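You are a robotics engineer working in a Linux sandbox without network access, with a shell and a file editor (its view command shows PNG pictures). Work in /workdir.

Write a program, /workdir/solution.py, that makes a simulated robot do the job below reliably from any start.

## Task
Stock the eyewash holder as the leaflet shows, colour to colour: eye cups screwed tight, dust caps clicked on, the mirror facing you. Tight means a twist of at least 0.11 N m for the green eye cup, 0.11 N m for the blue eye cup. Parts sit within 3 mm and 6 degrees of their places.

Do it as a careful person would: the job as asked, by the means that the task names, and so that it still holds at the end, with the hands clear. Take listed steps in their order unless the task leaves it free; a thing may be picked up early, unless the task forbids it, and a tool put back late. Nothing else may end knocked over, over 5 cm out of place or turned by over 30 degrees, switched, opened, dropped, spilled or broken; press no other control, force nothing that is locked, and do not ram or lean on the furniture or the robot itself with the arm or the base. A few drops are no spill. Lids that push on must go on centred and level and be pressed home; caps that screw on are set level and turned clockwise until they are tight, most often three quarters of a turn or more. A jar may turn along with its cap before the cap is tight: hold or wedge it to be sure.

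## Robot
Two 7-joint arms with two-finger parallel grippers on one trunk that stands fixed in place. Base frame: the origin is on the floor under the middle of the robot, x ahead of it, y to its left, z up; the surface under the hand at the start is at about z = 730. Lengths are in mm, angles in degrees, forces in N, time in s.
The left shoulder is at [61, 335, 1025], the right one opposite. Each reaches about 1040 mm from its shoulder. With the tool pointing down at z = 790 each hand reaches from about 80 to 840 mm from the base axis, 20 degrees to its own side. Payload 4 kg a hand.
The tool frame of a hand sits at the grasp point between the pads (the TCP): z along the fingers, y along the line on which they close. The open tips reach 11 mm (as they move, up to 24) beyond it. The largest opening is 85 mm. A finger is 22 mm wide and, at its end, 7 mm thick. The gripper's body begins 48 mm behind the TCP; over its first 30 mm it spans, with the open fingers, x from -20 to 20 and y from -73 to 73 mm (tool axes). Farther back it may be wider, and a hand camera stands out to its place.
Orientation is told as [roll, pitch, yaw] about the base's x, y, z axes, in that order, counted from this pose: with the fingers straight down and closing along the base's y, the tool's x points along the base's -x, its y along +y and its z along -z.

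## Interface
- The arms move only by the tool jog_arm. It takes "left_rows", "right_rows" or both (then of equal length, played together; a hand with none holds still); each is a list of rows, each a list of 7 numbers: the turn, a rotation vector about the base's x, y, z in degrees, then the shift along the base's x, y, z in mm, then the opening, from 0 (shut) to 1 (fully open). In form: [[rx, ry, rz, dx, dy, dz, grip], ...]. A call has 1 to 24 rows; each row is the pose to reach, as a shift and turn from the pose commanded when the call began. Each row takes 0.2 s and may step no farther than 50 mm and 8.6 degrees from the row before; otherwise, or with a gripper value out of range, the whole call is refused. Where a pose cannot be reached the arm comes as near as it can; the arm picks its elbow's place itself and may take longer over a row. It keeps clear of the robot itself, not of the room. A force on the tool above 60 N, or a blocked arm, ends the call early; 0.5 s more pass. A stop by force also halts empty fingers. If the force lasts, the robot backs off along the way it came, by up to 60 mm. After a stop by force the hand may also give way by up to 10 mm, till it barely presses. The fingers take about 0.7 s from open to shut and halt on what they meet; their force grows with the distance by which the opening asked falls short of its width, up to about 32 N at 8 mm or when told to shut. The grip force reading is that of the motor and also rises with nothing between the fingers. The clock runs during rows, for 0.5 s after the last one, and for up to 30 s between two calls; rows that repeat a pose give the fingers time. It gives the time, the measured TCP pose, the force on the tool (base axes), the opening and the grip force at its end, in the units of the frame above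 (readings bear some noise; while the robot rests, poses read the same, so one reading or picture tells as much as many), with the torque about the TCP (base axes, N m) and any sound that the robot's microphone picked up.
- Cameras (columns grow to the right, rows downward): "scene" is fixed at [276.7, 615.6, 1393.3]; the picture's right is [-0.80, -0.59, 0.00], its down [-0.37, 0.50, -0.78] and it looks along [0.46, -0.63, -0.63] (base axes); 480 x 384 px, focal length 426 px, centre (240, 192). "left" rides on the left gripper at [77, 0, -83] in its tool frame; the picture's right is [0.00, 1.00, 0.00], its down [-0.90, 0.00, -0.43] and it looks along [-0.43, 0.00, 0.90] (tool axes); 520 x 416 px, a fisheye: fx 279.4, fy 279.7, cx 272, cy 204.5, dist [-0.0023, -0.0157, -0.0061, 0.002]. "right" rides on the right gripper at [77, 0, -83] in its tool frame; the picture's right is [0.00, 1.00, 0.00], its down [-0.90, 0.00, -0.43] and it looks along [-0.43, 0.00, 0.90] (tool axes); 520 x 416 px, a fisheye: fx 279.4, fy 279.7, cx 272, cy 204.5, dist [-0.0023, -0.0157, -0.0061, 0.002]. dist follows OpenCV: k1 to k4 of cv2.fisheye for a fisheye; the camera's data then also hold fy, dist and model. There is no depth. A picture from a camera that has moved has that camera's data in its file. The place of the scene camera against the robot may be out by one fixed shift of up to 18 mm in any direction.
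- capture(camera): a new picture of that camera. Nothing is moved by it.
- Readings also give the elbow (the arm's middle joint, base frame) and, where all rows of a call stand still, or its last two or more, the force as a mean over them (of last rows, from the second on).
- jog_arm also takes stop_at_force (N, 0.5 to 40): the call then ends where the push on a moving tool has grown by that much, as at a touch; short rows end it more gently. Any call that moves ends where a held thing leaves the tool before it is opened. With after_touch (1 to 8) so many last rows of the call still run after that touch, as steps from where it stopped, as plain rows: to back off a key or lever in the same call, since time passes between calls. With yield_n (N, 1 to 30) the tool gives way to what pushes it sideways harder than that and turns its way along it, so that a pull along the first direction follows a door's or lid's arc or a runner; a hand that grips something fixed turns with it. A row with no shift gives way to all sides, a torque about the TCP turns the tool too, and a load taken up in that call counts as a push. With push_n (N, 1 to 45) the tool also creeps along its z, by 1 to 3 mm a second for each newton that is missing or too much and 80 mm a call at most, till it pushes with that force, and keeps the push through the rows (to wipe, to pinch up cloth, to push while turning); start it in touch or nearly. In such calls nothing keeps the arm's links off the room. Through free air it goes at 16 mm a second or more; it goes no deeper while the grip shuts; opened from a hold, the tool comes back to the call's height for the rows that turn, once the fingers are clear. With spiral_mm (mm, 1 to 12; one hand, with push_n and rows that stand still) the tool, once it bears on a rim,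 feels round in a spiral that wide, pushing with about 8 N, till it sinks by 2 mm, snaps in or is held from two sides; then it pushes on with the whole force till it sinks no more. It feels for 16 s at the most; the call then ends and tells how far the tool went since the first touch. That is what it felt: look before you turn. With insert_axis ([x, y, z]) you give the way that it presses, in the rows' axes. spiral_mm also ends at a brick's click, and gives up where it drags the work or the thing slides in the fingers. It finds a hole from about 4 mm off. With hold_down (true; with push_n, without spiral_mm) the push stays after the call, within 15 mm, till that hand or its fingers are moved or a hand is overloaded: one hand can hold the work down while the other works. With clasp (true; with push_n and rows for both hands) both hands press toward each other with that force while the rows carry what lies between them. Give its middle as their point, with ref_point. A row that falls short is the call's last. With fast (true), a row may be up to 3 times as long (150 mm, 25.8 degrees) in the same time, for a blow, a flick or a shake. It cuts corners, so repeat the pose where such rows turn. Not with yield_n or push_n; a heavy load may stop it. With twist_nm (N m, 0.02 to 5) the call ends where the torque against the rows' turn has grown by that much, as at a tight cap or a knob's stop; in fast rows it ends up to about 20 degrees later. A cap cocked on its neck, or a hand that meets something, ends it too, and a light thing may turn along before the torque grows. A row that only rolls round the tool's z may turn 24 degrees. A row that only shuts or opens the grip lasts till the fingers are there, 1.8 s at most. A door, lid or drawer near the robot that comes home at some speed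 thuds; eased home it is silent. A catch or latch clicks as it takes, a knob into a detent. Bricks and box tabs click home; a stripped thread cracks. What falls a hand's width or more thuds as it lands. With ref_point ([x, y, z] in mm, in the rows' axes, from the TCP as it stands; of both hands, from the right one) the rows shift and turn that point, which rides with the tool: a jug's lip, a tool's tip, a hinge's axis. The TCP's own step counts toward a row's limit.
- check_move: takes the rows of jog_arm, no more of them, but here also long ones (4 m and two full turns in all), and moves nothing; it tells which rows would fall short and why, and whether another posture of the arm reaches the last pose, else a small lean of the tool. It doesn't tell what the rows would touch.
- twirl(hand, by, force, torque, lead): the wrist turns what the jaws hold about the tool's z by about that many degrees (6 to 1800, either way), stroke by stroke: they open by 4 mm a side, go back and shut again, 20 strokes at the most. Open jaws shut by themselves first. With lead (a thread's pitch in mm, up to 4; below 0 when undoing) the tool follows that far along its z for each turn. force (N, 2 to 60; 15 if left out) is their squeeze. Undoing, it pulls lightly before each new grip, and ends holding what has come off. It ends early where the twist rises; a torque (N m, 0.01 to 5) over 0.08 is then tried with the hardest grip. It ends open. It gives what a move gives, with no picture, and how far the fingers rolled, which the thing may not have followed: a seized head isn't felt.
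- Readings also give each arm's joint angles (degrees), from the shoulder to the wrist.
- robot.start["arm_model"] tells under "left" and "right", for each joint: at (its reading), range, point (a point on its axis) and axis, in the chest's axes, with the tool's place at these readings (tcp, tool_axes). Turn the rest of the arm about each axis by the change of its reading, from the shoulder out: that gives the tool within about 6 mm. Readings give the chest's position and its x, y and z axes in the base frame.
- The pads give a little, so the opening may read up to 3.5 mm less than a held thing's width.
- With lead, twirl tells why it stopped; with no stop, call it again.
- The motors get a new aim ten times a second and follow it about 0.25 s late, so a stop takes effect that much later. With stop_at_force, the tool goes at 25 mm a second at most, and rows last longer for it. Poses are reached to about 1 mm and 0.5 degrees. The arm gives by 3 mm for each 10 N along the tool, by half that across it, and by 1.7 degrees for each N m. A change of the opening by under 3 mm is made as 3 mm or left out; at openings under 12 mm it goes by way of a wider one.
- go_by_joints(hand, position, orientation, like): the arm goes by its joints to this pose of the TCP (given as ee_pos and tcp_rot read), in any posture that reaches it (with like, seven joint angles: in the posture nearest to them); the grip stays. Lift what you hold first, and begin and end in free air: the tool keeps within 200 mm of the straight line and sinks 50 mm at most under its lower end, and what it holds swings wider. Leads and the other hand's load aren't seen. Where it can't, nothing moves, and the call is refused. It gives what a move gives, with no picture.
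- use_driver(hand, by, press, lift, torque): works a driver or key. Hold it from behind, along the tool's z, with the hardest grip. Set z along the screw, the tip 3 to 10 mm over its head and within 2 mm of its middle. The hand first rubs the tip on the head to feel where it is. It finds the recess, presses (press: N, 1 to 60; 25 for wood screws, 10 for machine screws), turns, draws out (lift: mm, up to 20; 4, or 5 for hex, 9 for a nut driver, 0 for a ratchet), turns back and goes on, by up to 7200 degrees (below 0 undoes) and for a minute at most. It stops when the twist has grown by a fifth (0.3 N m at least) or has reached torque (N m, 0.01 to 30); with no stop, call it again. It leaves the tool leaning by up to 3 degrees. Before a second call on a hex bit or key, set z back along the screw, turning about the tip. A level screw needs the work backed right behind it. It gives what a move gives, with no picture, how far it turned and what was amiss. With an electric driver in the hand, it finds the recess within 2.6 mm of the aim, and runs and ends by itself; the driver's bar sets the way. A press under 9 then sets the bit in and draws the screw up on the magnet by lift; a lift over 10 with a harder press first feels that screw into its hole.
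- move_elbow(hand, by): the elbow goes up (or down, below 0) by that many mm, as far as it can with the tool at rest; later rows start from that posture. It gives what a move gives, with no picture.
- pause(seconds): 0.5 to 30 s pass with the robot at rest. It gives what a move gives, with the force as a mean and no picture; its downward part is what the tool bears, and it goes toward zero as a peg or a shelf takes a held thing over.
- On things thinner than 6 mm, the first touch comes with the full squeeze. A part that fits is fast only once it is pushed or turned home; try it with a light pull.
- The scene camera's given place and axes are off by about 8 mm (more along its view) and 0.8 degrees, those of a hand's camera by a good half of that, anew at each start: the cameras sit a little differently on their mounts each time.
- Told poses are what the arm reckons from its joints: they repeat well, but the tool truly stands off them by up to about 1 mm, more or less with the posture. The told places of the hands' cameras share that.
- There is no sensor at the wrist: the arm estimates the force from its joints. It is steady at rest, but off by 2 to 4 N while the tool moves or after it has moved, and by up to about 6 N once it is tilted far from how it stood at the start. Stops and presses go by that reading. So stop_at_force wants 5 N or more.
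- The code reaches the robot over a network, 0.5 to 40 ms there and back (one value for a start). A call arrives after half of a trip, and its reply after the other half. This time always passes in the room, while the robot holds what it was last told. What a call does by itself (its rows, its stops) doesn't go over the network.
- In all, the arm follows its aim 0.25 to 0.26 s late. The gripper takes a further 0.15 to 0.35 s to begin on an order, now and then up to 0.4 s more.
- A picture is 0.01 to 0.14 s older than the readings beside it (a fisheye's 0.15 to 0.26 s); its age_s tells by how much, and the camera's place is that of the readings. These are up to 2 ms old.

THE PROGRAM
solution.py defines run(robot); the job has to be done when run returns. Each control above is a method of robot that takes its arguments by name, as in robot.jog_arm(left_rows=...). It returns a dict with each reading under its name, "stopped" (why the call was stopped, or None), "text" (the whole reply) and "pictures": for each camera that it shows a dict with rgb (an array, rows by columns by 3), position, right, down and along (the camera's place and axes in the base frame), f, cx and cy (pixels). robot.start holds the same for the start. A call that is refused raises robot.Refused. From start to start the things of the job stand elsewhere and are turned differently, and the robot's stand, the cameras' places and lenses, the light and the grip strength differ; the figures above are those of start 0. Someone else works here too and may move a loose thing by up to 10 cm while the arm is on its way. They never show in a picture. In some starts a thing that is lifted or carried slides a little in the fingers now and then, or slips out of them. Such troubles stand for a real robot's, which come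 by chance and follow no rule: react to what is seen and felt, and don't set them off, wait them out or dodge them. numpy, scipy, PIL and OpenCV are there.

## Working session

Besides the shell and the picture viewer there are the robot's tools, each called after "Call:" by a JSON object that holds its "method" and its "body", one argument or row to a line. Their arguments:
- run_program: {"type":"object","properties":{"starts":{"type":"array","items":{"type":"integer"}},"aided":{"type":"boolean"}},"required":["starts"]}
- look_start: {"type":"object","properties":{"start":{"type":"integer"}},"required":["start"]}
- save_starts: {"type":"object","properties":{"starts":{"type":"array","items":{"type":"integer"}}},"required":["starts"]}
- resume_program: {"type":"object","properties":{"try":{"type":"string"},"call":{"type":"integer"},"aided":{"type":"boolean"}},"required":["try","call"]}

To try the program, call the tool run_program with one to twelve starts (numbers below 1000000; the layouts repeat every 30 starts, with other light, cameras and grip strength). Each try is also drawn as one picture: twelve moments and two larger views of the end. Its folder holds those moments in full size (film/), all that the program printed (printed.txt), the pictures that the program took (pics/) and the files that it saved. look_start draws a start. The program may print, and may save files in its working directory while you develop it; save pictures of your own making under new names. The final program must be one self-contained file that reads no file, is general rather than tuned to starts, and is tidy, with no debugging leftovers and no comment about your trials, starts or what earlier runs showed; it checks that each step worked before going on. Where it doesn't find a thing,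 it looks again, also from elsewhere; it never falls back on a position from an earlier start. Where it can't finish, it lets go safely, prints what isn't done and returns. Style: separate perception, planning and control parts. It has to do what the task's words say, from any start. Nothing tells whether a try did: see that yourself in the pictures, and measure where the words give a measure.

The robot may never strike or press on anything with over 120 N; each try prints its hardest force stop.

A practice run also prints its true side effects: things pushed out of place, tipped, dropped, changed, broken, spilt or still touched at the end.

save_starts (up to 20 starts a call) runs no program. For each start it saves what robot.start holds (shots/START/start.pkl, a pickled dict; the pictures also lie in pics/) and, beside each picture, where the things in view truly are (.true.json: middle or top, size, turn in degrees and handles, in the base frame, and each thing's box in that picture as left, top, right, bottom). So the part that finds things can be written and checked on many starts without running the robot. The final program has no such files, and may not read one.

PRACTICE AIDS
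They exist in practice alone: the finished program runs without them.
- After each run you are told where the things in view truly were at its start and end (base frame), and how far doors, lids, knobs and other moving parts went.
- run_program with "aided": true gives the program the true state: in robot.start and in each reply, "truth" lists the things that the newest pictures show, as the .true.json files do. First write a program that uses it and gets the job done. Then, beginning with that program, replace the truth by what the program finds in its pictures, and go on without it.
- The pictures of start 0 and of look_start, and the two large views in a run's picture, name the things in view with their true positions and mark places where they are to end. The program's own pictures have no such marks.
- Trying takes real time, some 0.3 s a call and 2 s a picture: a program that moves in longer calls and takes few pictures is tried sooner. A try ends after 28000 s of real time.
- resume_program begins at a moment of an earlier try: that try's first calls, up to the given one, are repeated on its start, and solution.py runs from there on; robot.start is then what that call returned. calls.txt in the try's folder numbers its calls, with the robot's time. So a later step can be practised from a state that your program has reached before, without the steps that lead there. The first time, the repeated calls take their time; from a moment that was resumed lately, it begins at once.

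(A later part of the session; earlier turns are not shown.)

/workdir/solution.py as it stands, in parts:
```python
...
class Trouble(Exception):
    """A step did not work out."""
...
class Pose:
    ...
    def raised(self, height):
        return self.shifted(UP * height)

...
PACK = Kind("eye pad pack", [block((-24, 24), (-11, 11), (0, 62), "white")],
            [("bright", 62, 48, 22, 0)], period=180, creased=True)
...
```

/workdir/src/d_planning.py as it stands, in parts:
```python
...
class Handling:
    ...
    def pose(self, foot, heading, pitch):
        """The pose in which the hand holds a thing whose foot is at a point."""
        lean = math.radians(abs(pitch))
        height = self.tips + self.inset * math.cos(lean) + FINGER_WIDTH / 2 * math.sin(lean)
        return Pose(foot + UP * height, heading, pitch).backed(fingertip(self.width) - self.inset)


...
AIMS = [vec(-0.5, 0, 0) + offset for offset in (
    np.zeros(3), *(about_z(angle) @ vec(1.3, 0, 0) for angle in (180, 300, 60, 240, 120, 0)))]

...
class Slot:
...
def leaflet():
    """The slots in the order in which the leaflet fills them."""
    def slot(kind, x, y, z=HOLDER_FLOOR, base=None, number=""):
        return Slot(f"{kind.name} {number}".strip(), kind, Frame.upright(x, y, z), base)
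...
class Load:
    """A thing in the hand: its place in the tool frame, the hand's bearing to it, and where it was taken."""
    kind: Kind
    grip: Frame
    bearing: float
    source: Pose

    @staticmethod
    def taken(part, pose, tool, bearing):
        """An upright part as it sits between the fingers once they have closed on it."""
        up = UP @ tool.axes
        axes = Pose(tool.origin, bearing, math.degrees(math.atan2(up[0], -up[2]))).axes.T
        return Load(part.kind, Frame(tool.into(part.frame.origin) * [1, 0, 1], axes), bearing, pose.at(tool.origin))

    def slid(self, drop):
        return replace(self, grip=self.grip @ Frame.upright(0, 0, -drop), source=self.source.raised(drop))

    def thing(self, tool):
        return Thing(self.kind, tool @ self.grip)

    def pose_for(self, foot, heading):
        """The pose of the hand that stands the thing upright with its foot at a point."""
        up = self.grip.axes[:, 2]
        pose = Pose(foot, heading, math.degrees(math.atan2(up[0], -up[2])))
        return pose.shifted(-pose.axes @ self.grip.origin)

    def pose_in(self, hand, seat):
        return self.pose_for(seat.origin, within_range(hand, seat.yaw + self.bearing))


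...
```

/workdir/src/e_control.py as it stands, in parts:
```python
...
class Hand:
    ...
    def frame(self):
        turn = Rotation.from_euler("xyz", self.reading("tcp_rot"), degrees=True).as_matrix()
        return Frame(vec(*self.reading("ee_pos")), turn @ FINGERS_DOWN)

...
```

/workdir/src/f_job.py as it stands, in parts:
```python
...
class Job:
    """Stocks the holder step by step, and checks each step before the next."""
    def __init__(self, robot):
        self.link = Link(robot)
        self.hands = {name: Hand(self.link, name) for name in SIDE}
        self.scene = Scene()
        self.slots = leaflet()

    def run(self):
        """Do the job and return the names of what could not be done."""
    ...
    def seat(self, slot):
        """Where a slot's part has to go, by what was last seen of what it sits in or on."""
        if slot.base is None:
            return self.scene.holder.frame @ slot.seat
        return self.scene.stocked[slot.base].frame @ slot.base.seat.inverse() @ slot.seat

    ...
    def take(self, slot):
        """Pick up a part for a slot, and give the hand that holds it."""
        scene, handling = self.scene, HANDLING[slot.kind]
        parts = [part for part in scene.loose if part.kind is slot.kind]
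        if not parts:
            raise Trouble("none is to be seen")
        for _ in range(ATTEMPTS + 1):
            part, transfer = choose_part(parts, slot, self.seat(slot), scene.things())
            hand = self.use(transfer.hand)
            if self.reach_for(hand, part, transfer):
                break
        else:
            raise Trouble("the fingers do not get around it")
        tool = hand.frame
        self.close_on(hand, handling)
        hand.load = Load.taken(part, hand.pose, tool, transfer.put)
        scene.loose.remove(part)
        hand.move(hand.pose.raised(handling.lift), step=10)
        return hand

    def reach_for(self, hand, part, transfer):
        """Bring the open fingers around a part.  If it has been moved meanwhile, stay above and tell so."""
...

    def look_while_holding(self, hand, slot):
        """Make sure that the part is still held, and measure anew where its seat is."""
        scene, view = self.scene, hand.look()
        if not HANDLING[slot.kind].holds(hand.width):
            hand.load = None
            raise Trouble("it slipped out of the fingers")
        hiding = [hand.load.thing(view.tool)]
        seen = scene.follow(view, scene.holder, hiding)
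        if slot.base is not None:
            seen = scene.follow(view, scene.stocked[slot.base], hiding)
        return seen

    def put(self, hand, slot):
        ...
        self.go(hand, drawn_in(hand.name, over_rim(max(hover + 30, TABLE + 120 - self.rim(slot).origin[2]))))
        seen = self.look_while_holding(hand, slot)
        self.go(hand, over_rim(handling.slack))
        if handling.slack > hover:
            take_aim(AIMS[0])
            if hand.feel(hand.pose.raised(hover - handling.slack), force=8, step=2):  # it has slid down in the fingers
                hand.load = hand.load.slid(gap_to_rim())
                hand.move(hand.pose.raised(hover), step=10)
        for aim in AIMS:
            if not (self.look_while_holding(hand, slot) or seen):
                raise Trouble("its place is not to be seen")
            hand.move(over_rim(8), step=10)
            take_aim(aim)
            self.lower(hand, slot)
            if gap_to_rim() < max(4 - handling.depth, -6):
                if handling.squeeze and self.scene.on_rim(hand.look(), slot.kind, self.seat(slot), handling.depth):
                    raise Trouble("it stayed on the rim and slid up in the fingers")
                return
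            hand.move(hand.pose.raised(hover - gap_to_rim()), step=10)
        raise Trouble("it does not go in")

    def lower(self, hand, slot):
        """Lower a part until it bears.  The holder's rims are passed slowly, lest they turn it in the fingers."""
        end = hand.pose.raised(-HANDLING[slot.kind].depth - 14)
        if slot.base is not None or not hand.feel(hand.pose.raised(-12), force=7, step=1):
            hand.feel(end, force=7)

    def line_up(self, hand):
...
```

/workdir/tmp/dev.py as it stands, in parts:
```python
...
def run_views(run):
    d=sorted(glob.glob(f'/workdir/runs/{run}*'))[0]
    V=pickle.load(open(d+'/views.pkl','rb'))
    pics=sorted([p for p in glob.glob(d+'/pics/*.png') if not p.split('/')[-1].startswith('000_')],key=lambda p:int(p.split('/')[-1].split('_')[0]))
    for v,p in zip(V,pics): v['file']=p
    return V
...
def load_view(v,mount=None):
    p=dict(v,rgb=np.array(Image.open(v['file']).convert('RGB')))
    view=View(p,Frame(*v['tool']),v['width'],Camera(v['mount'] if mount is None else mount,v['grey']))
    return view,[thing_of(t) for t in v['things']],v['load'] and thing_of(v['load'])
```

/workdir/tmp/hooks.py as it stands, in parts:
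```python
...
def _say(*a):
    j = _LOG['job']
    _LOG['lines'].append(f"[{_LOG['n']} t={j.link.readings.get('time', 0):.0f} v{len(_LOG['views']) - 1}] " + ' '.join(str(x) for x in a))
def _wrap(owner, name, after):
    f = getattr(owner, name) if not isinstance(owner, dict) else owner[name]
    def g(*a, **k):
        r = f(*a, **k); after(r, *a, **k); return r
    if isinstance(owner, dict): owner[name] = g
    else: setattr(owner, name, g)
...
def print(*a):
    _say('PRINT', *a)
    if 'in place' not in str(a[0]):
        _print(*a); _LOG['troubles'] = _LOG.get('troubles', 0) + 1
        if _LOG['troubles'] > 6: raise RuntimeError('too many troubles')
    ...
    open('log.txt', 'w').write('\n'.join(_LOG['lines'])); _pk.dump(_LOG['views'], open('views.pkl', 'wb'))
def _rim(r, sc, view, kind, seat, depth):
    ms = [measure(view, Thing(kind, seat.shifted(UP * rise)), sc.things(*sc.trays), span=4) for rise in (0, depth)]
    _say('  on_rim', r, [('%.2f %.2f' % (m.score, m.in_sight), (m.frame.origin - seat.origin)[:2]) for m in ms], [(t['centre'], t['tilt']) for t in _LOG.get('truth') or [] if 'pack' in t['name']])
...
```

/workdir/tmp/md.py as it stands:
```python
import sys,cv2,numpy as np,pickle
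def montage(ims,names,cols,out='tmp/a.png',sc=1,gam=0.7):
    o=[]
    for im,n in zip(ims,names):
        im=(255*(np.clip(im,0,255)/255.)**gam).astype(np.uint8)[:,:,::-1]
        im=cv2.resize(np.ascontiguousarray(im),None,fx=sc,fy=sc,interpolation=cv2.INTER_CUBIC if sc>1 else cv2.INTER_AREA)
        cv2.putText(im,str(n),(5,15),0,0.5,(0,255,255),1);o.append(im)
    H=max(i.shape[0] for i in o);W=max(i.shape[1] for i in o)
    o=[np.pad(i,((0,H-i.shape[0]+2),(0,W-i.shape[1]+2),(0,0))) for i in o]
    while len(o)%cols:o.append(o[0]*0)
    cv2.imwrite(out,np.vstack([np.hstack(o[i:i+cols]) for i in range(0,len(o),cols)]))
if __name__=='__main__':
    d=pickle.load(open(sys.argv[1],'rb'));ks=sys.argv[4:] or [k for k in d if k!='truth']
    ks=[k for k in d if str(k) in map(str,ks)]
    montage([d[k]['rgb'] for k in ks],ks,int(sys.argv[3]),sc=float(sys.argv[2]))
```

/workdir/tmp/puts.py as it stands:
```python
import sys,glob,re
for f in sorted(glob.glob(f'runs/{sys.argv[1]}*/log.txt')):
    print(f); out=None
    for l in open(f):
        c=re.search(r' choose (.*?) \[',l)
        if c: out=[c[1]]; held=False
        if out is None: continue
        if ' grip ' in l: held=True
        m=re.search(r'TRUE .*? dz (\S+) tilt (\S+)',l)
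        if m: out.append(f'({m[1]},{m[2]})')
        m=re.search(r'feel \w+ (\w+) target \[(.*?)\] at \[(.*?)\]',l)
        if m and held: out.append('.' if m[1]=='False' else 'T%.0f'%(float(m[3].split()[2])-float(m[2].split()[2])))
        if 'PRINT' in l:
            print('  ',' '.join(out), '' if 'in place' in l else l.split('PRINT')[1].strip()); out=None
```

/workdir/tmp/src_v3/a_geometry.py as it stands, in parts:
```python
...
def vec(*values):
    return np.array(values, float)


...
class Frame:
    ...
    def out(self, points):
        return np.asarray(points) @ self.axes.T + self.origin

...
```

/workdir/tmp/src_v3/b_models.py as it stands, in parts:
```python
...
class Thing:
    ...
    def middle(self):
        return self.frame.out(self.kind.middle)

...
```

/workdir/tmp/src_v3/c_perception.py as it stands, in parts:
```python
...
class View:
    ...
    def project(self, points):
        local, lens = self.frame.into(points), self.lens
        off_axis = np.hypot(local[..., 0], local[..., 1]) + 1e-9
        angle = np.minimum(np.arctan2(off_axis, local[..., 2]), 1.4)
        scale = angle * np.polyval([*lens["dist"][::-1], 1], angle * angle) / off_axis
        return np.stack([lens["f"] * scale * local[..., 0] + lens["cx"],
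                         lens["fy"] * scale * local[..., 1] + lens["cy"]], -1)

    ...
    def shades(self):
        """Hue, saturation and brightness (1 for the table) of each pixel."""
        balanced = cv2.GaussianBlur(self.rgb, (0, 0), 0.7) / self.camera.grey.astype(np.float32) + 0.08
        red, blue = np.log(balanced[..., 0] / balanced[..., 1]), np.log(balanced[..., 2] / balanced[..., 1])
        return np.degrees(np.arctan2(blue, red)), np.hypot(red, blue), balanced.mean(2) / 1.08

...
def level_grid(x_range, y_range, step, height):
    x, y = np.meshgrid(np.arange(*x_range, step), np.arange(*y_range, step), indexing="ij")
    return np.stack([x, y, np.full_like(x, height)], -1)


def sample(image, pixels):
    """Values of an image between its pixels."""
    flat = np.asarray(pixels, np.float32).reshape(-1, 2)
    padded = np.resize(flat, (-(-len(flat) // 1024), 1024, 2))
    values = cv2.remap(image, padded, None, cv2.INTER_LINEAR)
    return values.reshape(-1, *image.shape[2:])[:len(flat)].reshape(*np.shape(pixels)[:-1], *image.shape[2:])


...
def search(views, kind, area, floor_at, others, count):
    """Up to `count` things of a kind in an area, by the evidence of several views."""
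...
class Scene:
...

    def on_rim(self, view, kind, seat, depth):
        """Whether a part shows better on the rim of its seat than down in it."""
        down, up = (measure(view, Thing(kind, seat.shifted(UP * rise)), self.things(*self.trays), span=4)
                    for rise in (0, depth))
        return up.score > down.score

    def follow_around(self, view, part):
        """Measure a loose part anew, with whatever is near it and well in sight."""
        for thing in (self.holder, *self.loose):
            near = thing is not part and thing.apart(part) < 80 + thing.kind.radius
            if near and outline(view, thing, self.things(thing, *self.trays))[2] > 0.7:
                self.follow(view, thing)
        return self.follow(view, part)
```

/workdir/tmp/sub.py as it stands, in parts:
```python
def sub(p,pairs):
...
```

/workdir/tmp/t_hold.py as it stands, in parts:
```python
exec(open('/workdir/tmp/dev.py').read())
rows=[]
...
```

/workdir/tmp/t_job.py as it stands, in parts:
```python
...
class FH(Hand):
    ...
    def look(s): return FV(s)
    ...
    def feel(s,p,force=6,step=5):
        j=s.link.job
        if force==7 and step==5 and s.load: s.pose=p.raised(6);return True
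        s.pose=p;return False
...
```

```bash
cd /workdir && sed -n '/^class View/,/^def grey_from_table/p' src/c_perception.py | head -110; sed -n '/^def measure/,/^def /p' src/c_perception.py; sed -n '/^def tab_turn/,/^class /p' src/c_perception.py; grep -n "^def \|^class " src/c_perception.py; ls tmp/*.py
```

```text
class View:
    """A picture of a hand's camera."""

    def __init__(self, picture, tool, opening, camera):
        self.lens, self.camera, self.tones = picture, camera, {}
        self.rgb = cv2.GaussianBlur(np.asarray(picture["rgb"], np.float32), (0, 0), 0.6)
        u, _, v = np.linalg.svd(np.column_stack([picture["right"], picture["down"], picture["along"]]))
        self.told = Frame(vec(*picture["position"]), u @ v)
        self.tool = tool
        self.hand = Thing(gripper(int(round(np.clip(opening, 0, 85)))), tool)
        self.set_mount(camera.mount)

    def set_mount(self, mount):
        self.frame = self.told @ Frame(mount[:3], turned_by(mount[3:]))
        self.eye = self.frame.origin

    def project(self, points):
        local, lens = self.frame.into(points), self.lens
        off_axis = np.hypot(local[..., 0], local[..., 1]) + 1e-9
        angle = np.minimum(np.arctan2(off_axis, local[..., 2]), 1.4)
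        scale = angle * np.polyval([*lens["dist"][::-1], 1], angle * angle) / off_axis
        return np.stack([lens["f"] * scale * local[..., 0] + lens["cx"],
                         lens["fy"] * scale * local[..., 1] + lens["cy"]], -1)

    def covers(self, pixels):
        """Which pixels lie in the picture and within the lens's bright circle."""
        rows, columns = self.rgb.shape[:2]
        inside = np.all((pixels > 4) & (pixels < [columns - 5, rows - 5]), -1)
        return inside & (np.linalg.norm(pixels - [self.lens["cx"], self.lens["cy"]], axis=-1) < 268)

    def sees(self, points, things=()):
        """Which points are in the picture, with neither the hand nor one of the things before them."""
        sight = points - self.eye
        distance = np.linalg.norm(sight, axis=1)
        rays = sight / distance[:, None]
        seen = self.covers(self.project(points))
        for thing in (self.hand, *things):
            seen[seen] = thing.depth(self.eye, rays[seen]) > distance[seen] - 1.0
        return seen

    @cached_property
    def slopes(self):
        return [cv2.Sobel(cv2.GaussianBlur(self.rgb, (0, 0), 0.8), -1, *way, scale=0.25) for way in ((1, 0), (0, 1))]

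    @cached_property
    def shades(self):
        """Hue, saturation and brightness (1 for the table) of each pixel."""
        balanced = cv2.GaussianBlur(self.rgb, (0, 0), 0.7) / self.camera.grey.astype(np.float32) + 0.08
        red, blue = np.log(balanced[..., 0] / balanced[..., 1]), np.log(balanced[..., 2] / balanced[..., 1])
        return np.degrees(np.arctan2(blue, red)), np.hypot(red, blue), balanced.mean(2) / 1.08

    def tone(self, colour):
        """How well each pixel has a colour, from 0 to 1."""
        if colour not in self.tones:
            hue, saturation, brightness = self.shades
            if colour == "bright":
                tone = ramp(saturation, 0.2, 0.08) * np.log(brightness + 0.3)
            elif colour == "white":
                tone = ramp(saturation, 0.13, 0.07) * ramp(brightness, 0.5, 0.75)
            else:
                faint, clear, most = SATURATIONS[colour]
                tone = (ramp(np.abs(wrap(hue - HUES[colour.split()[-1]])), 38, 20)
                        * ramp(saturation, faint, clear) * ramp(saturation, most + 0.12, most))
                if colour.startswith("pale"):
                    tone *= ramp(brightness, 0.6, 0.85)
            self.tones[colour] = tone.astype(np.float32)
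        return self.tones[colour]


def grey_from_table(views):
def measure(view, thing, others=(), span=9.0):
    """Find exactly where a thing stands that is known roughly, and score how well it shows there."""
    if span:
        thing = nudge(view, thing, others, span)
    return rated(view, fit(view, thing, others), others)


def rated(view, thing, others=()):
def tab_turn(view, pod):
    """How far a pod is turned against its frame: its tab looks sharpest when smeared along its length."""
    colours = view.rgb / view.camera.grey.astype(np.float32)
    colours -= colours.mean(2, keepdims=True)
    patch = level_grid((-5, 5.1), (-4.5, 4.6), 0.25, pod.kind.height)

    def sharpness(turn):
        profile = sample(colours, view.project(pod.frame.out(patch @ about_z(turn).T))).mean(0)
        return np.sum(np.diff(profile, axis=0) ** 2)

    return max(range(-90, 90), key=sharpness)


def detect(view, kind, area, floor_at, others=(), count=4):
    """Things of a kind that seem to stand in an area, the likeliest first."""
    found = []
    for thing in sightings(view, kind, area, floor_at(None), count, others):
        rise = floor_at(thing.frame.origin) - thing.frame.origin[2]
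        sight = thing.frame.origin + UP * kind.key[0][1] - view.eye
        found.append(measure(view, Thing(kind, thing.frame.shifted(sight * rise / sight[2])), others))
    return sorted(found, key=lambda thing: -thing.merit)


def cross_check(views, thing, others):
    """Score a thing by all the views that should show it."""
    seen = [measure(view, thing, others, span=0) for view in views if np.linalg.norm(thing.middle - view.eye) < 520]
    weights = np.array([float(ramp(s.in_sight, 0.3, 0.8)) for s in seen])
    scores = np.array([s.score * (s.apart(thing) < 6) for s in seen])
    return Thing(thing.kind, thing.frame, math.sqrt(thing.merit * (weights @ scores) / (weights.sum() + 0.5)))


def has_its_band(views, thing, others):
    """Bottles differ only in their bands: whether no other bottle suits the pictures better."""
    if thing.kind not in BOTTLES.values():
        return True
    return thing.kind is max(BOTTLES.values(), key=lambda k: cross_check(views, replace(thing, kind=k), others).score)


def overlap(a, b):
    """Whether two things would stand in each other."""
    return b.kind.distance(b.frame.into(a.frame.out(a.kind.skin(12.0)[0])), 0.0) < -3 or (
        a.kind is b.kind and a.apart(b) < a.kind.key[0][2] * 0.7)


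def search(views, kind, area, floor_at, others, count):
    """Up to `count` things of a kind in an area, by the evidence of several views."""
    candidates = []
    for view in views:
        nearby = [(max(low, middle - 400), min(high, middle + 400)) for (low, high), middle in zip(area, view.eye)]
        if all(high - low > 30 for low, high in nearby):
            candidates += detect(view, kind, nearby, floor_at, others, count + 2)
    distinct = []
    for thing in sorted(candidates, key=lambda thing: -thing.merit * thing.in_sight):
        if thing.merit > 0.12 and not any(overlap(thing, other) for other in (*others, *distinct)):
            distinct.append(thing)
    checked = [cross_check(views, thing, others) for thing in distinct[:count + 3]]
    return sorted(checked, key=lambda thing: -thing.score)[:count]


WORKING_AREA = ((400, 960), (-560, 560))
SEEN, FAINT = 0.25, 0.12


class Scene:
16:class Camera:
22:class View:
91:def grey_from_table(views):
101:def level_grid(x_range, y_range, step, height):
106:def sample(image, pixels):
114:def outline(view, thing, others=()):
146:def edge_normals(view, points, along):
152:def edge_contrast(view, frame, points, along, shifts):
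160:def find_edges(view, pixels, normals, reach):
177:class Matches:
195:def displaced(frame, x, y, turn=0.0):
200:def solve(errors, start, softness):
208:def fit(view, thing, others=()):
221:def calibrate(views):
237:def fit_mount(view, mount, points, along):
256:def surface(view, thing, others=()):
267:def colour_agreement(view, groups, frame, shifts):
275:def key_patterns(kind, step):
295:def sightings(view, kind, area, floor, count, others):
315:def nudge(view, thing, others, span):
331:def measure(view, thing, others=(), span=9.0):
338:def rated(view, thing, others=()):
347:def tab_turn(view, pod):
360:def detect(view, kind, area, floor_at, others=(), count=4):
370:def cross_check(views, thing, others):
378:def has_its_band(views, thing, others):
385:def overlap(a, b):
391:def search(views, kind, area, floor_at, others, count):
410:class Scene:
tmp/b_models_with_toppled.py
tmp/cal0.py
tmp/cal1.py
tmp/dev.py
tmp/ends.py
tmp/final_v1.py
tmp/final_v2.py
tmp/final_v3.py
tmp/g1.py
tmp/gather.py
tmp/helper.py
tmp/hook_fail.py
tmp/hook_miss.py
tmp/hooks.py
tmp/kin.py
tmp/lay.py
tmp/lib0.py
tmp/lib1.py
tmp/lint.py
tmp/m.py
tmp/margins.py
tmp/md.py
tmp/mont.py
tmp/moved.py
tmp/o.py
tmp/pics.py
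tmp/puts.py
tmp/puts2.py
tmp/puts3.py
tmp/q.py
tmp/show.py
tmp/slides.py
tmp/sub.py
tmp/t_aim.py
tmp/t_aim2.py
tmp/t_bias.py
tmp/t_cal.py
tmp/t_cal2.py
tmp/t_cal3.py
tmp/t_cal4.py
tmp/t_cal5.py
tmp/t_col.py
tmp/t_col2.py
tmp/t_det.py
tmp/t_det2.py
tmp/t_det3.py
tmp/t_dim.py
tmp/t_fin.py
tmp/t_fin2.py
tmp/t_fin3.py
tmp/t_fin4.py
tmp/t_grasp.py
tmp/t_hold.py
tmp/t_job.py
tmp/t_mir.py
tmp/t_plan.py
tmp/t_pod.py
tmp/t_ready.py
tmp/t_route.py
tmp/t_slide.py
tmp/t_slide2.py
tmp/t_spin.py
tmp/t_spin2.py
tmp/t_spin3.py
tmp/t_spin4.py
tmp/t_st2.py
tmp/t_steady.py
tmp/t_sur.py
tmp/t_sur2.py
tmp/t_top.py
tmp/t_tray.py
tmp/t_yaw.py
tmp/v.py
tmp/v2.py
tmp/v3.py
tmp/v4.py
tmp/vis0.py
```

```bash
cd /workdir && sed -n 1,30p tmp/dev.py | cut -c1-220; sed -n '101,112p;160,220p' src/c_perception.py
```

```text
import sys,glob,pickle,time,re
sys.path.insert(0,'/workdir/tmp')
from md import montage
exec(compile(''.join(open(f).read() for f in sorted(glob.glob('/workdir/src/[a-z]_*.py'))),'sol','exec'))
np.set_printoptions(suppress=True,precision=2,linewidth=200)
FILES=sorted(glob.glob('/workdir/runs/01[89]*/data.pkl'))
def kind_of(n):
    c=n.split()[0]
    return HOLDER if 'holder' in n else BOTTLES[c] if 'bottle' in n else CUPS[c] if 'cup' in n else CAPS[c] if 'cap' in n else PODS[c] if 'pod' in n else PACK if 'pack' in n else MIRROR
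def true_things(T):
    return [Thing(kind_of(t['name']),Frame.upright(*t['centre'][:2],t['foot_top_z'][0],t['yaw'])) for t in T]
def mkview(p,cam=None): return View(p,Frame(*p['tool']),p['width'],cam or Camera())
def draw(view,things,others=(),sc=3,box=None,gain=1.3):
    P=[view.project(t.frame.out(outline(view,t,[o for o in others if o is not t])[0])) for t in things];P=np.vstack(P)
    if box is None:
        c=view.project(things[0].middle) if len(P)==0 else (P.min(0)+P.max(0))/2;box=(c[0]-150/sc*1.0,c[1]-150/sc,300/sc,300/sc)
    x,y,w,h=box;M=np.array([[sc,0,-x*sc],[0,sc,-y*sc]],float)
    im=cv2.warpAffine(np.asarray(view.lens['rgb']),M,(int(w*sc),int(h*sc)),flags=cv2.INTER_CUBIC).astype(np.float32)*gain
    for u,v in (P-[x,y])*sc:
        if 0<=u<im.shape[1]-1 and 0<=v<im.shape[0]-1: im[int(round(v)),int(round(u))]=(255,0,0)
    return im
def grid_init(view,t,span=12,step=2):
    pts,al,_=outline(view,t);best=None
    if len(pts)<10: return t
    ch=view.rgb[...,0];P,N,own=t.kind.skin(4.)
    k=np.array([t.kind.solids[i].colour in('yellow','pink') for i in own])&(N[:,2]>.9);P=t.frame.out(P[k])
    g=np.arange(-span,span+.1,step);D=np.array([[a,b,0] for a in g for b in g])
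    s=sample(ch,view.project(P[None]+D[:,None])).mean(1)
    return Thing(t.kind,t.frame.shifted(D[s.argmax()]))
KINDS={k.name:k for k in [HOLDER,TRAY,MIRROR,PACK,*BOTTLES.values(),*CUPS.values(),*CAPS.values(),*PODS.values()]}
def level_grid(x_range, y_range, step, height):
    x, y = np.meshgrid(np.arange(*x_range, step), np.arange(*y_range, step), indexing="ij")
    return np.stack([x, y, np.full_like(x, height)], -1)


def sample(image, pixels):
    """Values of an image between its pixels."""
    flat = np.asarray(pixels, np.float32).reshape(-1, 2)
    padded = np.resize(flat, (-(-len(flat) // 1024), 1024, 2))
    values = cv2.remap(image, padded, None, cv2.INTER_LINEAR)
    return values.reshape(-1, *image.shape[2:])[:len(flat)].reshape(*np.shape(pixels)[:-1], *image.shape[2:])

def find_edges(view, pixels, normals, reach):
    """Look for an edge to either side of each pixel: its offset along the normal and its contrast."""
    step = 0.25
    offsets = np.arange(-reach - 1, reach + 1.01, step)
    aside = np.stack([normals[:, 1], -normals[:, 0]], -1)[:, None]
    line = pixels[:, None] + offsets[None, :, None] * normals[:, None]
    profile = sum(sample(view.rgb, line + k * aside) for k in (-0.7, 0, 0.7)) / 3
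    slope = np.linalg.norm(profile[:, 6:] - profile[:, :-6], axis=2)
    before, at, after = slope[:, :-2], slope[:, 1:-1], slope[:, 2:]
    offsets = offsets[4:-4]
    peaks = np.where((at >= before) & (at > after), np.sqrt(at) * np.exp(-0.7 * (offsets / reach) ** 2), 0)
    each, best = np.arange(len(pixels)), peaks.argmax(1)
    before, at, after = before[each, best], at[each, best], after[each, best]
    fine = np.clip((before - after) / (2 * (before - 2 * at + after) - 1e-9), -1, 1)
    return offsets[best] + step * fine, np.where(peaks[each, best] > 0, at, 0)


class Matches:
    """The edges of a picture that belong to a thing's outline."""

    def __init__(self, view, frame, points, along, reach):
        self.view, self.points = view, points
        pixels, self.normals = edge_normals(view, frame.out(points), along @ frame.axes.T)
        self.offset, self.contrast = find_edges(view, pixels, self.normals, reach)
        self.pixels = pixels + self.normals * self.offset[:, None]
        self.weight = np.clip((self.contrast - 4) / 14, 0, 1) ** 0.5

    @property
    def score(self):
        return float(np.mean(self.weight * np.exp(-self.offset ** 2)))

    def errors(self, frame):
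        return ((self.view.project(frame.out(self.points)) - self.pixels) * self.normals).sum(1) * self.weight


def displaced(frame, x, y, turn=0.0):
    """A frame that is shifted and turned on the table, by amounts of the order of 1."""
    return Frame(frame.origin + 10 * vec(x, y, 0), about_z(15 * turn) @ frame.axes)


def solve(errors, start, softness):
    """Robust least squares for some amounts that are expected to be of the order of 1."""
    def all_errors(amounts):
        misfit = errors(amounts) / softness
        return np.r_[np.sign(misfit) * np.sqrt(np.log1p(misfit ** 2)) * softness, 0.5 * amounts]
    return least_squares(all_errors, start, max_nfev=8).x


def fit(view, thing, others=()):
    """Move a thing until its outline lies on the picture's edges."""
    frame, amounts = thing.frame, np.zeros(3 if thing.kind.period else 2)
    points, along, in_sight = outline(view, thing, others)
    if len(points) < 12:
        return Thing(thing.kind, frame, 0.0, 0.0)
    for reach in (3.0, 2.0, 1.5):
        matches = Matches(view, frame, points, along, reach)
        amounts = solve(lambda trial: matches.errors(displaced(thing.frame, *trial)), amounts, reach / 4)
        frame = displaced(thing.frame, *amounts)
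    return Thing(thing.kind, frame, Matches(view, frame, points, along, 1.5).score, in_sight)
```

```bash
cd /workdir && sed -n 31,60p tmp/dev.py | cut -c1-240; ls runs/*/views.pkl | cut -c6-8 | uniq -c
```

```text
from PIL import Image
def run_views(run):
    d=sorted(glob.glob(f'/workdir/runs/{run}*'))[0]
    V=pickle.load(open(d+'/views.pkl','rb'))
    pics=sorted([p for p in glob.glob(d+'/pics/*.png') if not p.split('/')[-1].startswith('000_')],key=lambda p:int(p.split('/')[-1].split('_')[0]))
    for v,p in zip(V,pics): v['file']=p
    return V
def thing_of(t): return Thing(KINDS[t[0]],Frame(t[1],t[2]))
def load_view(v,mount=None):
    p=dict(v,rgb=np.array(Image.open(v['file']).convert('RGB')))
    view=View(p,Frame(*v['tool']),v['width'],Camera(v['mount'] if mount is None else mount,v['grey']))
    return view,[thing_of(t) for t in v['things']],v['load'] and thing_of(v['load'])
      2 020
      8 021
      1 024
      2 025
      8 026
      6 027
      7 028
     12 029
      1 031
     11 033
      3 034
      6 035
      6 036
      4 039
      4 045
      2 046
```

```bash
cd /workdir && export OMP_NUM_THREADS=1 && cat > tmp/t_rise.py <<'EOF'
exec(open('/workdir/tmp/dev.py').read())
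def rise_in_hand(view, pack):
    half = pack.kind.high[0]
    strip = level_grid((-half - 8, half + 8.1), (-3, 3.1), 0.25, pack.kind.height)
    profile = sample(view.shades[2], view.project(pack.frame.out(strip))).mean(1)
    slope = np.diff(profile)
    n=len(slope)//2
    def edge(s):
        i=s.argmax(); lo=max(0,i-4); w=np.clip(s[lo:i+5],0,None)**2
        return lo+w@np.arange(len(w))/w.sum()
    length = (n+edge(-slope[n:]) - edge(slope[:n])) * 0.25
    return (view.eye[2] - pack.top) * (1 - 2 * half / length), profile
R=[]
for d in sorted(glob.glob('/workdir/runs/0*/views.pkl')):
    name=d.split('/')[-2]
    if int(name[:3])<26: continue
    first=None
    for i,v in enumerate(run_views(name)):
        if not(v['load'] and 'pack' in v['load'][0]): first=None; continue
        if not v.get('truth') or 'file' not in v: continue
        view,things,load=load_view(v)
        ts=[t for t in v['truth'] if 'pack' in t['name']]
        t=min(ts,key=lambda t:np.linalg.norm(vec(*t['centre'])-load.middle))
        dz=t['centre'][2]-load.middle[2]
        r,p=rise_in_hand(view,load)
        if first is None: first=(r,dz)
        R.append((r,dz,r-first[0],dz-first[1],t['tilt']))
        if abs(dz)>2 or t['tilt']>2 or abs(r-dz+1)>1.8: print(name,i,'rise %.1f true %.1f tilt %d'%(r,dz,t['tilt']), 'dx %.1f'%(t['centre'][0]-load.middle[0]))
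R=np.array(R); print(len(R),(R[:,0]-R[:,1]).mean(),(R[:,0]-R[:,1]).std(),(R[:,2]-R[:,3]).std())
k=np.abs(R[:,1])<1.2; print(np.percentile(R[k,0],[0,1,10,50,90,99,100]),np.percentile(R[k,2],[0,1,10,50,90,99,100]))
EOF
python tmp/t_rise.py | tail -70
```

```text
045_start631 37 rise -4.3 true 0.2 tilt 0 dx 0.8
045_start631 38 rise -4.4 true -0.1 tilt 0 dx 0.6
045_start631 39 rise -4.0 true -0.3 tilt 0 dx -0.1
045_start631 43 rise -3.9 true 0.1 tilt 0 dx -0.7
045_start631 44 rise -3.4 true -0.2 tilt 0 dx -0.0
045_start631 45 rise -3.8 true -0.1 tilt 0 dx -0.6
045_start915 37 rise -4.0 true -0.2 tilt 0 dx -0.4
045_start915 38 rise -4.0 true 0.4 tilt 0 dx 0.2
045_start915 39 rise -2.6 true 1.6 tilt 1 dx -0.2
045_start915 43 rise -3.0 true 0.6 tilt 0 dx 0.6
045_start915 44 rise -3.0 true 0.4 tilt 0 dx 0.7
045_start915 45 rise -3.0 true 0.3 tilt 0 dx 0.1
045_start918 37 rise -3.9 true -0.1 tilt 0 dx 0.0
045_start918 38 rise -3.7 true -0.1 tilt 0 dx -0.6
045_start918 39 rise -1.2 true 2.2 tilt 0 dx 0.3
045_start918 43 rise -3.5 true -0.3 tilt 0 dx -0.4
045_start918 44 rise -3.4 true -0.3 tilt 0 dx -0.1
045_start918 45 rise -2.4 true 0.5 tilt 0 dx -0.4
045_start921 37 rise -3.6 true 0.2 tilt 0 dx 0.7
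045_start921 38 rise -3.6 true 0.5 tilt 0 dx 0.7
045_start921 39 rise -3.0 true 0.5 tilt 1 dx -0.2
045_start921 43 rise -3.7 true -0.1 tilt 0 dx 0.3
045_start921 44 rise -3.7 true -0.0 tilt 0 dx 0.7
045_start921 45 rise -3.1 true -0.0 tilt 0 dx 0.4
046_start918 26 rise -7.6 true -3.5 tilt 4 dx 0.6
046_start918 27 rise -8.0 true -4.6 tilt 4 dx 0.8
046_start918 28 rise -7.5 true -4.0 tilt 5 dx 1.5
046_start918 32 rise -3.4 true -0.3 tilt 0 dx 0.6
046_start918 33 rise -3.1 true -0.0 tilt 1 dx 0.7
046_start918 34 rise -2.6 true 1.3 tilt 1 dx 0.3
046_start918 35 rise 10.2 true 11.3 tilt 14 dx 3.6
046_start918 45 rise 5.9 true 15.8 tilt 33 dx 13.9
046_start918 46 rise 6.4 true 16.8 tilt 31 dx 12.9
046_start918 47 rise -23.1 true 17.8 tilt 28 dx 12.6
046_start921 28 rise -2.9 true 0.1 tilt 0 dx -0.0
046_start921 29 rise -2.9 true 0.1 tilt 0 dx 0.2
046_start921 30 rise -3.0 true 0.2 tilt 1 dx -0.5
046_start921 31 rise -2.2 true 0.1 tilt 3 dx -1.1
046_start921 32 rise -1.9 true 0.3 tilt 4 dx -1.0
046_start921 33 rise -2.5 true 1.3 tilt 4 dx -0.9
046_start921 34 rise 5.4 true 7.9 tilt 14 dx 0.1
046_start921 35 rise 6.8 true 9.5 tilt 17 dx -0.8
046_start921 45 rise -3.1 true -0.0 tilt 0 dx 0.9
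046_start921 46 rise -3.2 true -0.4 tilt 0 dx 0.6
046_start921 47 rise -3.1 true 0.2 tilt 0 dx 0.1
046_start921 51 rise -4.0 true -0.1 tilt 0 dx 0.1
046_start921 52 rise -3.6 true 0.2 tilt 0 dx -0.4
046_start921 53 rise -3.8 true -0.3 tilt 0 dx -0.2
046_start921 54 rise -4.1 true -0.4 tilt 1 dx -0.2
046_start921 55 rise -3.1 true -0.1 tilt 2 dx 0.1
50 -4.419739810268663 5.409332140639221 4.383428958768168
[-4.38 -4.35 -4.02 -3.45 -2.88 -2.02 -1.95] [-0.14 -0.14 -0.04  0.    0.68  1.04  1.09]
```

```bash
cd /workdir && export OMP_NUM_THREADS=1 && python - <<'EOF'
import sys; sys.path.insert(0,'tmp')
from sub import sub
sub('c_perception.py',[
("def detect(view, kind,",'''def rise_in_hand(view, pack):
    """How far the top of a held pack seems to lie above its frame's, by its length between the dark fingers."""
    half, step, length = pack.kind.high[0], 0.25, 0.0
    strip = level_grid((0, half + 8), (-3, 3.1), step, pack.kind.height)
    for side in (-1, 1):
        fall = -np.diff(sample(view.shades[2], view.project(pack.frame.out(strip * [side, 1, 1]))).mean(1))
        places = step * (np.arange(len(fall)) + 0.5)
        edge = np.abs(places - places[fall.argmax()]) < 1.1
        length += np.average(places[edge], weights=np.maximum(fall[edge], 1e-6) ** 2)
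    return (view.eye[2] - pack.top) * (1 - 2 * half / length)


def detect(view, kind,'''),
(("    def on_rim(self","    def follow_around"),""),
])
sub('d_planning.py',[
('''    """A thing in the hand: its place in the tool frame, the hand's bearing to it, and where it was taken."""
''','''    """A thing in the hand: its place in the tool frame, the hand's bearing to it, and where it was taken.

    For a pack, `rise` is how high it seemed to sit between the fingers as they closed.
    """
'''),
("""    source: Pose

""","""    source: Pose
    rise: float = None

"""),
("(180, 300, 60, 240, 120, 0)","(180, 0, 300, 60, 240, 120)"),
])
sub('f_job.py',[
("""        self.slots = leaflet()
""","""        self.slots = leaflet()
        self.aims = {slot: itertools.cycle(AIMS) for slot in self.slots}
"""),
("""        scene.loose.remove(part)
""","""        scene.loose.remove(part)
        if part.kind is PACK:
            view = hand.look()
            hand.load = replace(hand.load, rise=rise_in_hand(view, hand.load.thing(view.tool)))
"""),
("""    def look_while_holding(self, hand, slot):""",'''    def check_hold(self, hand, limit, view=None):
        """A pack is held so lightly that it tilts as it slides; beyond a limit it has to be taken anew."""
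        if hand.load.kind is PACK:
            view = view or hand.look()
            if abs(rise_in_hand(view, hand.load.thing(view.tool)) - hand.load.rise) > limit:
                raise Trouble("it has moved in the fingers")

    def look_while_holding(self, hand, slot):'''),
("""        hiding = [hand.load.thing(view.tool)]
""","""        self.check_hold(hand, 2.5, view)
        hiding = [hand.load.thing(view.tool)]
"""),
("for aim in AIMS:","for aim in itertools.islice(self.aims[slot], len(AIMS)):"),
("""                if handling.squeeze and self.scene.on_rim(hand.look(), slot.kind, self.seat(slot), handling.depth):
                    raise Trouble("it stayed on the rim and slid up in the fingers")
""",""),
("""        if slot.base is not None or not hand.feel(hand.pose.raised(-12), force=7, step=1):
            hand.feel(end, force=7)
""","""        if slot.base is not None or not hand.feel(hand.pose.raised(-13), force=7, step=1):
            self.check_hold(hand, 2.5)
            hand.feel(end, force=7)
            self.check_hold(hand, 9)
"""),
])
h=open('tmp/hooks.py').read()
h=h[:h.index("def _rim(r")]+"_wrap(globals(), 'rise_in_hand', lambda r, *a: _say('  rise %.1f' % r))\n"
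open('tmp/hooks.py','w').write(h)
p=open('tmp/puts.py').read().replace("        if 'PRINT' in l:","        m=re.search(r' rise (\\S+)',l)\n        if m: out.append('r'+m[1])\n        if 'PRINT' in l:")
open('tmp/puts.py','w').write(p)
EOF
grep -n "on_rim\|tab_turn" tmp/t_job.py tmp/hook_fail.py
cat > tmp/hook_miss.py <<'EOF'

_put = Job.put; _done = set()
def _put2(self, hand, slot):
    if slot not in _done:
        _done.add(slot)
        if slot.name == 'eye pad pack 1': self.aims[slot] = itertools.chain([vec(-2.5, 0, 0), vec(-3.5, 0, 0), vec(-2, 0, 0)], self.aims[slot])
        if slot.name == 'eye pad pack 2': self.aims[slot] = itertools.chain([vec(2, 0, 0), vec(-3, 0, 0), vec(0, 2.5, 0)], self.aims[slot])
    _put(self, hand, slot)
Job.put = _put2
EOF
tmp/build.sh "[15,16]" && cat tmp/hook_miss.py >> solution.py
```

```text
tmp/t_job.py:28:dev.tab_turn=lambda *a:0.0
2078 solution.py
```

Call:
{"method": "run_program", "body": {
  "starts": [918,921,650,664],
  "aided": true
}}

```text
start 918: the program ran to its end; ended at 500 s after 377 calls; force stops 0; side effects: none; picture: runs/047_start918/film.png
truly, at the start (base frame, mm): eyewash holder middle [673.0, 76.0, 786.0], turned -171.0 degrees; green eyewash bottle middle [895.0, 357.0, 795.0], turned 67.0 degrees; pink pod middle [557.0, 311.0, 775.0], turned -85.0 degrees; pink pod middle [552.0, 360.0, 775.0], turned -85.0 degrees; pink pod middle [606.0, 315.0, 775.0], turned -85.0 degrees; pink pod middle [602.0, 365.0, 775.0], turned -85.0 degrees; eye pad pack middle [662.0, 348.0, 765.0], turned -85.0 degrees; blue eyewash bottle middle [900.0, -259.0, 795.0], turned -78.0 degrees; yellow pod middle [556.0, -270.0, 775.0], turned -98.0 degrees; yellow pod middle [549.0, -320.0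, 775.0], turned -98.0 degrees; yellow pod middle [605.0, -277.0, 775.0], turned -98.0 degrees; yellow pod middle [598.0, -326.0, 775.0], turned -98.0 degrees; eye pad pack middle [659.0, -312.0, 765.0], turned -98.0 degrees; mirror middle [717.0, 358.0, 793.0], turned -85.0 degrees; green eye cup middle [644.0, 248.0, 755.0], turned -85.0 degrees; green dust cap middle [570.0, 245.0, 743.0], turned -85.0 degrees
truly, at the end (base frame, mm): eyewash holder middle [583.0, 19.0, 786.0], turned -90.0 degrees; green eyewash bottle middle [895.0, 357.0, 795.0], turned 67.0 degrees; pink pod middle [557.0, 310.0, 775.0], turned -85.0 degrees; pink pod middle [552.0, 360.0, 775.0], turned -85.0 degrees; pink pod middle [606.0, 315.0, 775.0], turned -85.0 degrees; pink pod middle [602.0, 365.0, 775.0], turned -85.0 degrees; eye pad pack middle [537.0, 131.0, 769.0], turned -90.0 degrees; blue eyewash bottle middle [900.0, -259.0, 795.0], turned -78.0 degrees; yellow pod middle [556.0, -270.0, 775.0], turned -98.0 degrees; yellow pod middle [549.0, -320.0, 775.0], turned -98.0 degrees; yellow pod middle [605.0, -277.0, 775.0], turned -98.0 degrees; yellow pod middle [598.0, -326.0, 775.0], turned -98.0 degrees; eye pad pack middle [791.0, -92.0, 741.0], turned -91.0 degrees; mirror middle [717.0, 358.0, 793.0], turned -85.0 degrees; green eye cup middle [644.0, 248.0, 755.0], turned -85.0 degrees; green dust cap middle [570.0, 245.0, 743.0], turned -85.0 degrees
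eye pad pack 2: it has moved in the fingers.
eye pad pack 2: the fingers closed on 45 mm instead of 48.
eye pad pack 2: the fingers closed on 45 mm instead of 48.
eye pad pack 2: the fingers closed on 45 mm instead of 48.
eye pad pack 2: the fingers closed on 45 mm instead of 48.
eye pad pack 2: the fingers closed on 45 mm instead of 48.
Not done: eye pad pack 2
tion.py", line 2056, in print
    if _LOG['troubles'] > 6: raise RuntimeError('too many troubles')
                             ^^^^^^^^^^^^^^^^^^^^^^^^^^^^^^^^^^^^^^^
RuntimeError: too many troubles

time 500.3 cpu 30

start 921: the program ran to its end; ended at 206 s after 153 calls; force stops 0; side effects: none; picture: runs/047_start921/film.png
truly, at the start (base frame, mm): eyewash holder middle [650.0, 33.0, 786.0], turned -4.0 degrees; green eyewash bottle middle [779.0, 192.0, 795.0], turned -103.0 degrees; pink pod middle [597.0, 373.0, 775.0], turned -96.0 degrees; pink pod middle [602.0, 423.0, 775.0], turned -96.0 degrees; pink pod middle [647.0, 368.0, 775.0], turned -96.0 degrees; pink pod middle [652.0, 418.0, 775.0], turned -96.0 degrees; eye pad pack middle [707.0, 390.0, 765.0], turned -96.0 degrees; blue eyewash bottle middle [894.0, -179.0, 795.0], turned -142.0 degrees; yellow pod middle [545.0, -320.0, 775.0], turned -77.0 degrees; yellow pod middle [557.0, -368.0, 775.0], turned -77.0 degrees; yellow pod middle [594.0, -308.0, 775.0], turned -77.0 degrees; yellow pod middle [605.0, -357.0, 775.0], turned -77.0 degrees; eye pad pack middle [657.0, -322.0, 765.0], turned -77.0 degrees; mirror middle [764.0, 389.0, 793.0], turned -96.0 degrees; green eye cup middle [671.0, 295.0, 755.0], turned -96.0 degrees; green dust cap middle [598.0, 307.0, 743.0], turned -96.0 degrees
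truly, at the end (base frame, mm): eyewash holder middle [580.0, 17.0, 786.0], turned -90.0 degrees; green eyewash bottle middle [779.0, 192.0, 795.0], turned -103.0 degrees; pink pod middle [597.0, 373.0, 775.0], turned -96.0 degrees; pink pod middle [602.0, 423.0, 775.0], turned -96.0 degrees; pink pod middle [647.0, 368.0, 775.0], turned -96.0 degrees; pink pod middle [652.0, 418.0, 775.0], turned -96.0 degrees; eye pad pack middle [533.0, 130.0, 769.0], turned -90.0 degrees; blue eyewash bottle middle [894.0, -179.0, 795.0], turned -142.0 degrees; yellow pod middle [545.0, -320.0, 775.0], turned -77.0 degrees; yellow pod middle [557.0, -368.0, 775.0], turned -77.0 degrees; yellow pod middle [594.0, -308.0, 775.0], turned -77.0 degrees; yellow pod middle [605.0, -357.0, 775.0], turned -77.0 degrees; eye pad pack middle [533.0, -95.0, 769.0], turned -90.0 degrees; mirror middle [764.0, 389.0, 793.0], turned -96.0 degrees; green eye cup middle [671.0, 295.0, 755.0], turned -96.0 degrees; green dust cap middle [598.0, 307.0, 743.0], turned -96.0 degrees
The holder is stocked.
time 206.0 cpu 11

start 650: the program ran to its end; ended at 189 s after 141 calls; force stops 0; side effects: none; picture: runs/047_start650/film.png
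truly, at the start (base frame, mm): eyewash holder middle [616.0, -154.0, 786.0], turned -19.0 degrees; green eyewash bottle middle [719.0, 73.0, 795.0], turned 115.0 degrees; pink pod middle [445.0, 198.0, 775.0], turned -90.0 degrees; pink pod middle [445.0, 248.0, 775.0], turned -90.0 degrees; pink pod middle [495.0, 198.0, 775.0], turned -90.0 degrees; pink pod middle [495.0, 248.0, 775.0], turned -90.0 degrees; eye pad pack middle [553.0, 227.0, 765.0], turned -90.0 degrees; blue eyewash bottle middle [669.0, -376.0, 799.0], turned -101.0 degrees; yellow pod middle [505.0, -409.0, 775.0], turned -101.0 degrees; yellow pod middle [496.0, -458.0, 775.0], turned -101.0 degrees; yellow pod middle [555.0, -418.0, 775.0], turned -101.0 degrees; yellow pod middle [545.0, -467.0, 775.0], turned -101.0 degrees; eye pad pack middle [606.0, -456.0, 765.0], turned -101.0 degrees; mirror middle [609.0, 232.0, 793.0], turned -90.0 degrees; green eye cup middle [527.0, 129.0, 755.0], turned -90.0 degrees; green dust cap middle [453.0, 132.0, 743.0], turned -90.0 degrees
truly, at the end (base frame, mm): eyewash holder middle [582.0, -94.0, 786.0], turned -90.0 degrees; green eyewash bottle middle [719.0, 73.0, 795.0], turned 115.0 degrees; pink pod middle [445.0, 198.0, 775.0], turned -90.0 degrees; pink pod middle [445.0, 248.0, 775.0], turned -90.0 degrees; pink pod middle [495.0, 198.0, 775.0], turned -90.0 degrees; pink pod middle [495.0, 248.0, 775.0], turned -90.0 degrees; eye pad pack middle [534.0, 17.0, 769.0], turned -89.0 degrees; blue eyewash bottle middle [669.0, -376.0, 799.0], turned -101.0 degrees; yellow pod middle [505.0, -409.0, 775.0], turned -101.0 degrees; yellow pod middle [496.0, -458.0, 775.0], turned -101.0 degrees; yellow pod middle [555.0, -418.0, 775.0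], turned -101.0 degrees; yellow pod middle [545.0, -467.0, 775.0], turned -101.0 degrees; eye pad pack middle [536.0, -205.0, 769.0], turned -90.0 degrees; mirror middle [609.0, 232.0, 793.0], turned -90.0 degrees; green eye cup middle [527.0, 129.0, 755.0], turned -90.0 degrees; green dust cap middle [453.0, 132.0, 743.0], turned -90.0 degrees
The holder is stocked.
time 189.1 cpu 11

start 664: the program ran to its end; ended at 177 s after 124 calls; force stops 0; side effects: none; picture: runs/047_start664/film.png
truly, at the start (base frame, mm): eyewash holder middle [672.0, -47.0, 786.0], turned -15.0 degrees; green eyewash bottle middle [831.0, 181.0, 795.0], turned 132.0 degrees; pink pod middle [595.0, 283.0, 775.0], turned -82.0 degrees; pink pod middle [588.0, 332.0, 775.0], turned -82.0 degrees; pink pod middle [644.0, 290.0, 775.0], turned -82.0 degrees; pink pod middle [637.0, 339.0, 775.0], turned -82.0 degrees; eye pad pack middle [698.0, 325.0, 765.0], turned -82.0 degrees; blue eyewash bottle middle [729.0, -253.0, 799.0], turned 113.0 degrees; yellow pod middle [547.0, -309.0, 775.0], turned -98.0 degrees; yellow pod middle [540.0, -359.0, 775.0], turned -98.0 degrees; yellow pod middle [597.0, -316.0, 775.0], turned -98.0 degrees; yellow pod middle [589.0, -366.0, 775.0], turned -98.0 degrees; eye pad pack middle [650.0, -353.0, 765.0], turned -98.0 degrees; mirror middle [756.0, 338.0, 793.0], turned -82.0 degrees; green eye cup middle [685.0, 225.0, 755.0], turned -82.0 degrees; green dust cap middle [612.0, 219.0, 743.0], turned -82.0 degrees
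truly, at the end (base frame, mm): eyewash holder middle [581.0, -17.0, 786.0], turned -90.0 degrees; green eyewash bottle middle [831.0, 181.0, 795.0], turned 132.0 degrees; pink pod middle [595.0, 283.0, 775.0], turned -82.0 degrees; pink pod middle [588.0, 332.0, 775.0], turned -82.0 degrees; pink pod middle [644.0, 290.0, 775.0], turned -84.0 degrees; pink pod middle [637.0, 339.0, 775.0], turned -82.0 degrees; eye pad pack middle [535.0, 95.0, 769.0], turned -90.0 degrees; blue eyewash bottle middle [729.0, -253.0, 799.0], turned 113.0 degrees; yellow pod middle [547.0, -309.0, 775.0], turned -98.0 degrees; yellow pod middle [540.0, -359.0, 775.0], turned -98.0 degrees; yellow pod middle [597.0, -316.0, 775.0], turned -98.0 degrees; yellow pod middle [589.0, -366.0, 775.0], turned -98.0 degrees; eye pad pack middle [534.0, -129.0, 769.0], turned -90.0 degrees; mirror middle [756.0, 338.0, 793.0], turned -82.0 degrees; green eye cup middle [685.0, 225.0, 755.0], turned -82.0 degrees; green dust cap middle [612.0, 219.0, 743.0], turned -82.0 degrees
The holder is stocked.
time 177.0 cpu 11
```

```bash
cd /workdir && python tmp/puts.py 047
```

```text
runs/047_start650/log.txt
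   eye pad pack (-0.1,0) r-4.1 (0.3,0) r-4.3 . (-0.1,0) r-4.7 . (-0.0,0) r-5.0 T6 (0.1,0) r-4.4 
   eye pad pack (-0.1,0) r-5.5 (-0.7,0) r-5.7 . (-0.7,0) r-5.7 T7 (-0.0,0) r-5.4 T6 (-0.3,1) r-5.2 . (-0.4,1) r-5.7 T6 (-0.5,1) r-5.2 
runs/047_start664/log.txt
   eye pad pack (-0.1,0) r-4.6 (-0.0,0) r-4.3 . (0.2,0) r-4.5 . (0.2,0) r-4.5 T6 (-0.1,0) r-4.2 
   eye pad pack (-0.2,0) r-3.7 (-0.6,0) r-4.1 . (0.1,0) r-4.3 T6 (0.0,0) r-4.0 . (0.1,1) r-4.2 T6 (0.3,0) r-3.8 
runs/047_start918/log.txt
   eye pad pack (-0.1,0) r-4.3 (-0.2,0) r-4.1 . (0.0,0) r-3.9 . (-0.6,1) r-4.1 T5 (0.8,0) r-2.9 
   eye pad pack (-0.1,0) r-3.4 (-0.6,0) r-4.2 . (-0.4,0) r-4.2 T5 (0.7,1) r-3.0 . (1.3,4) r-1.8 T20 (10.7,13) r8.4 eye pad pack 2: it has moved in the fingers.
   eye pad pack eye pad pack 2: the fingers closed on 45 mm instead of 48.
   eye pad pack eye pad pack 2: the fingers closed on 45 mm instead of 48.
   eye pad pack eye pad pack 2: the fingers closed on 45 mm instead of 48.
   eye pad pack eye pad pack 2: the fingers closed on 45 mm instead of 48.
   eye pad pack eye pad pack 2: the fingers closed on 45 mm instead of 48.
runs/047_start921/log.txt
   eye pad pack (-0.1,0) r-2.7 (0.1,0) r-2.9 . (0.1,0) r-2.7 . (0.2,0) r-2.8 T6 (0.4,0) r-2.5 
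   eye pad pack (0.3,0) r-3.6 (0.6,0) r-3.3 . (0.2,0) r-3.4 T6 (-0.2,0) r-3.2 T6 (0.3,0) r-3.4 T5 (0.7,1) r-3.3 . (0.9,1) r-3.0 T6 (0.3,1) r-3.0 
```

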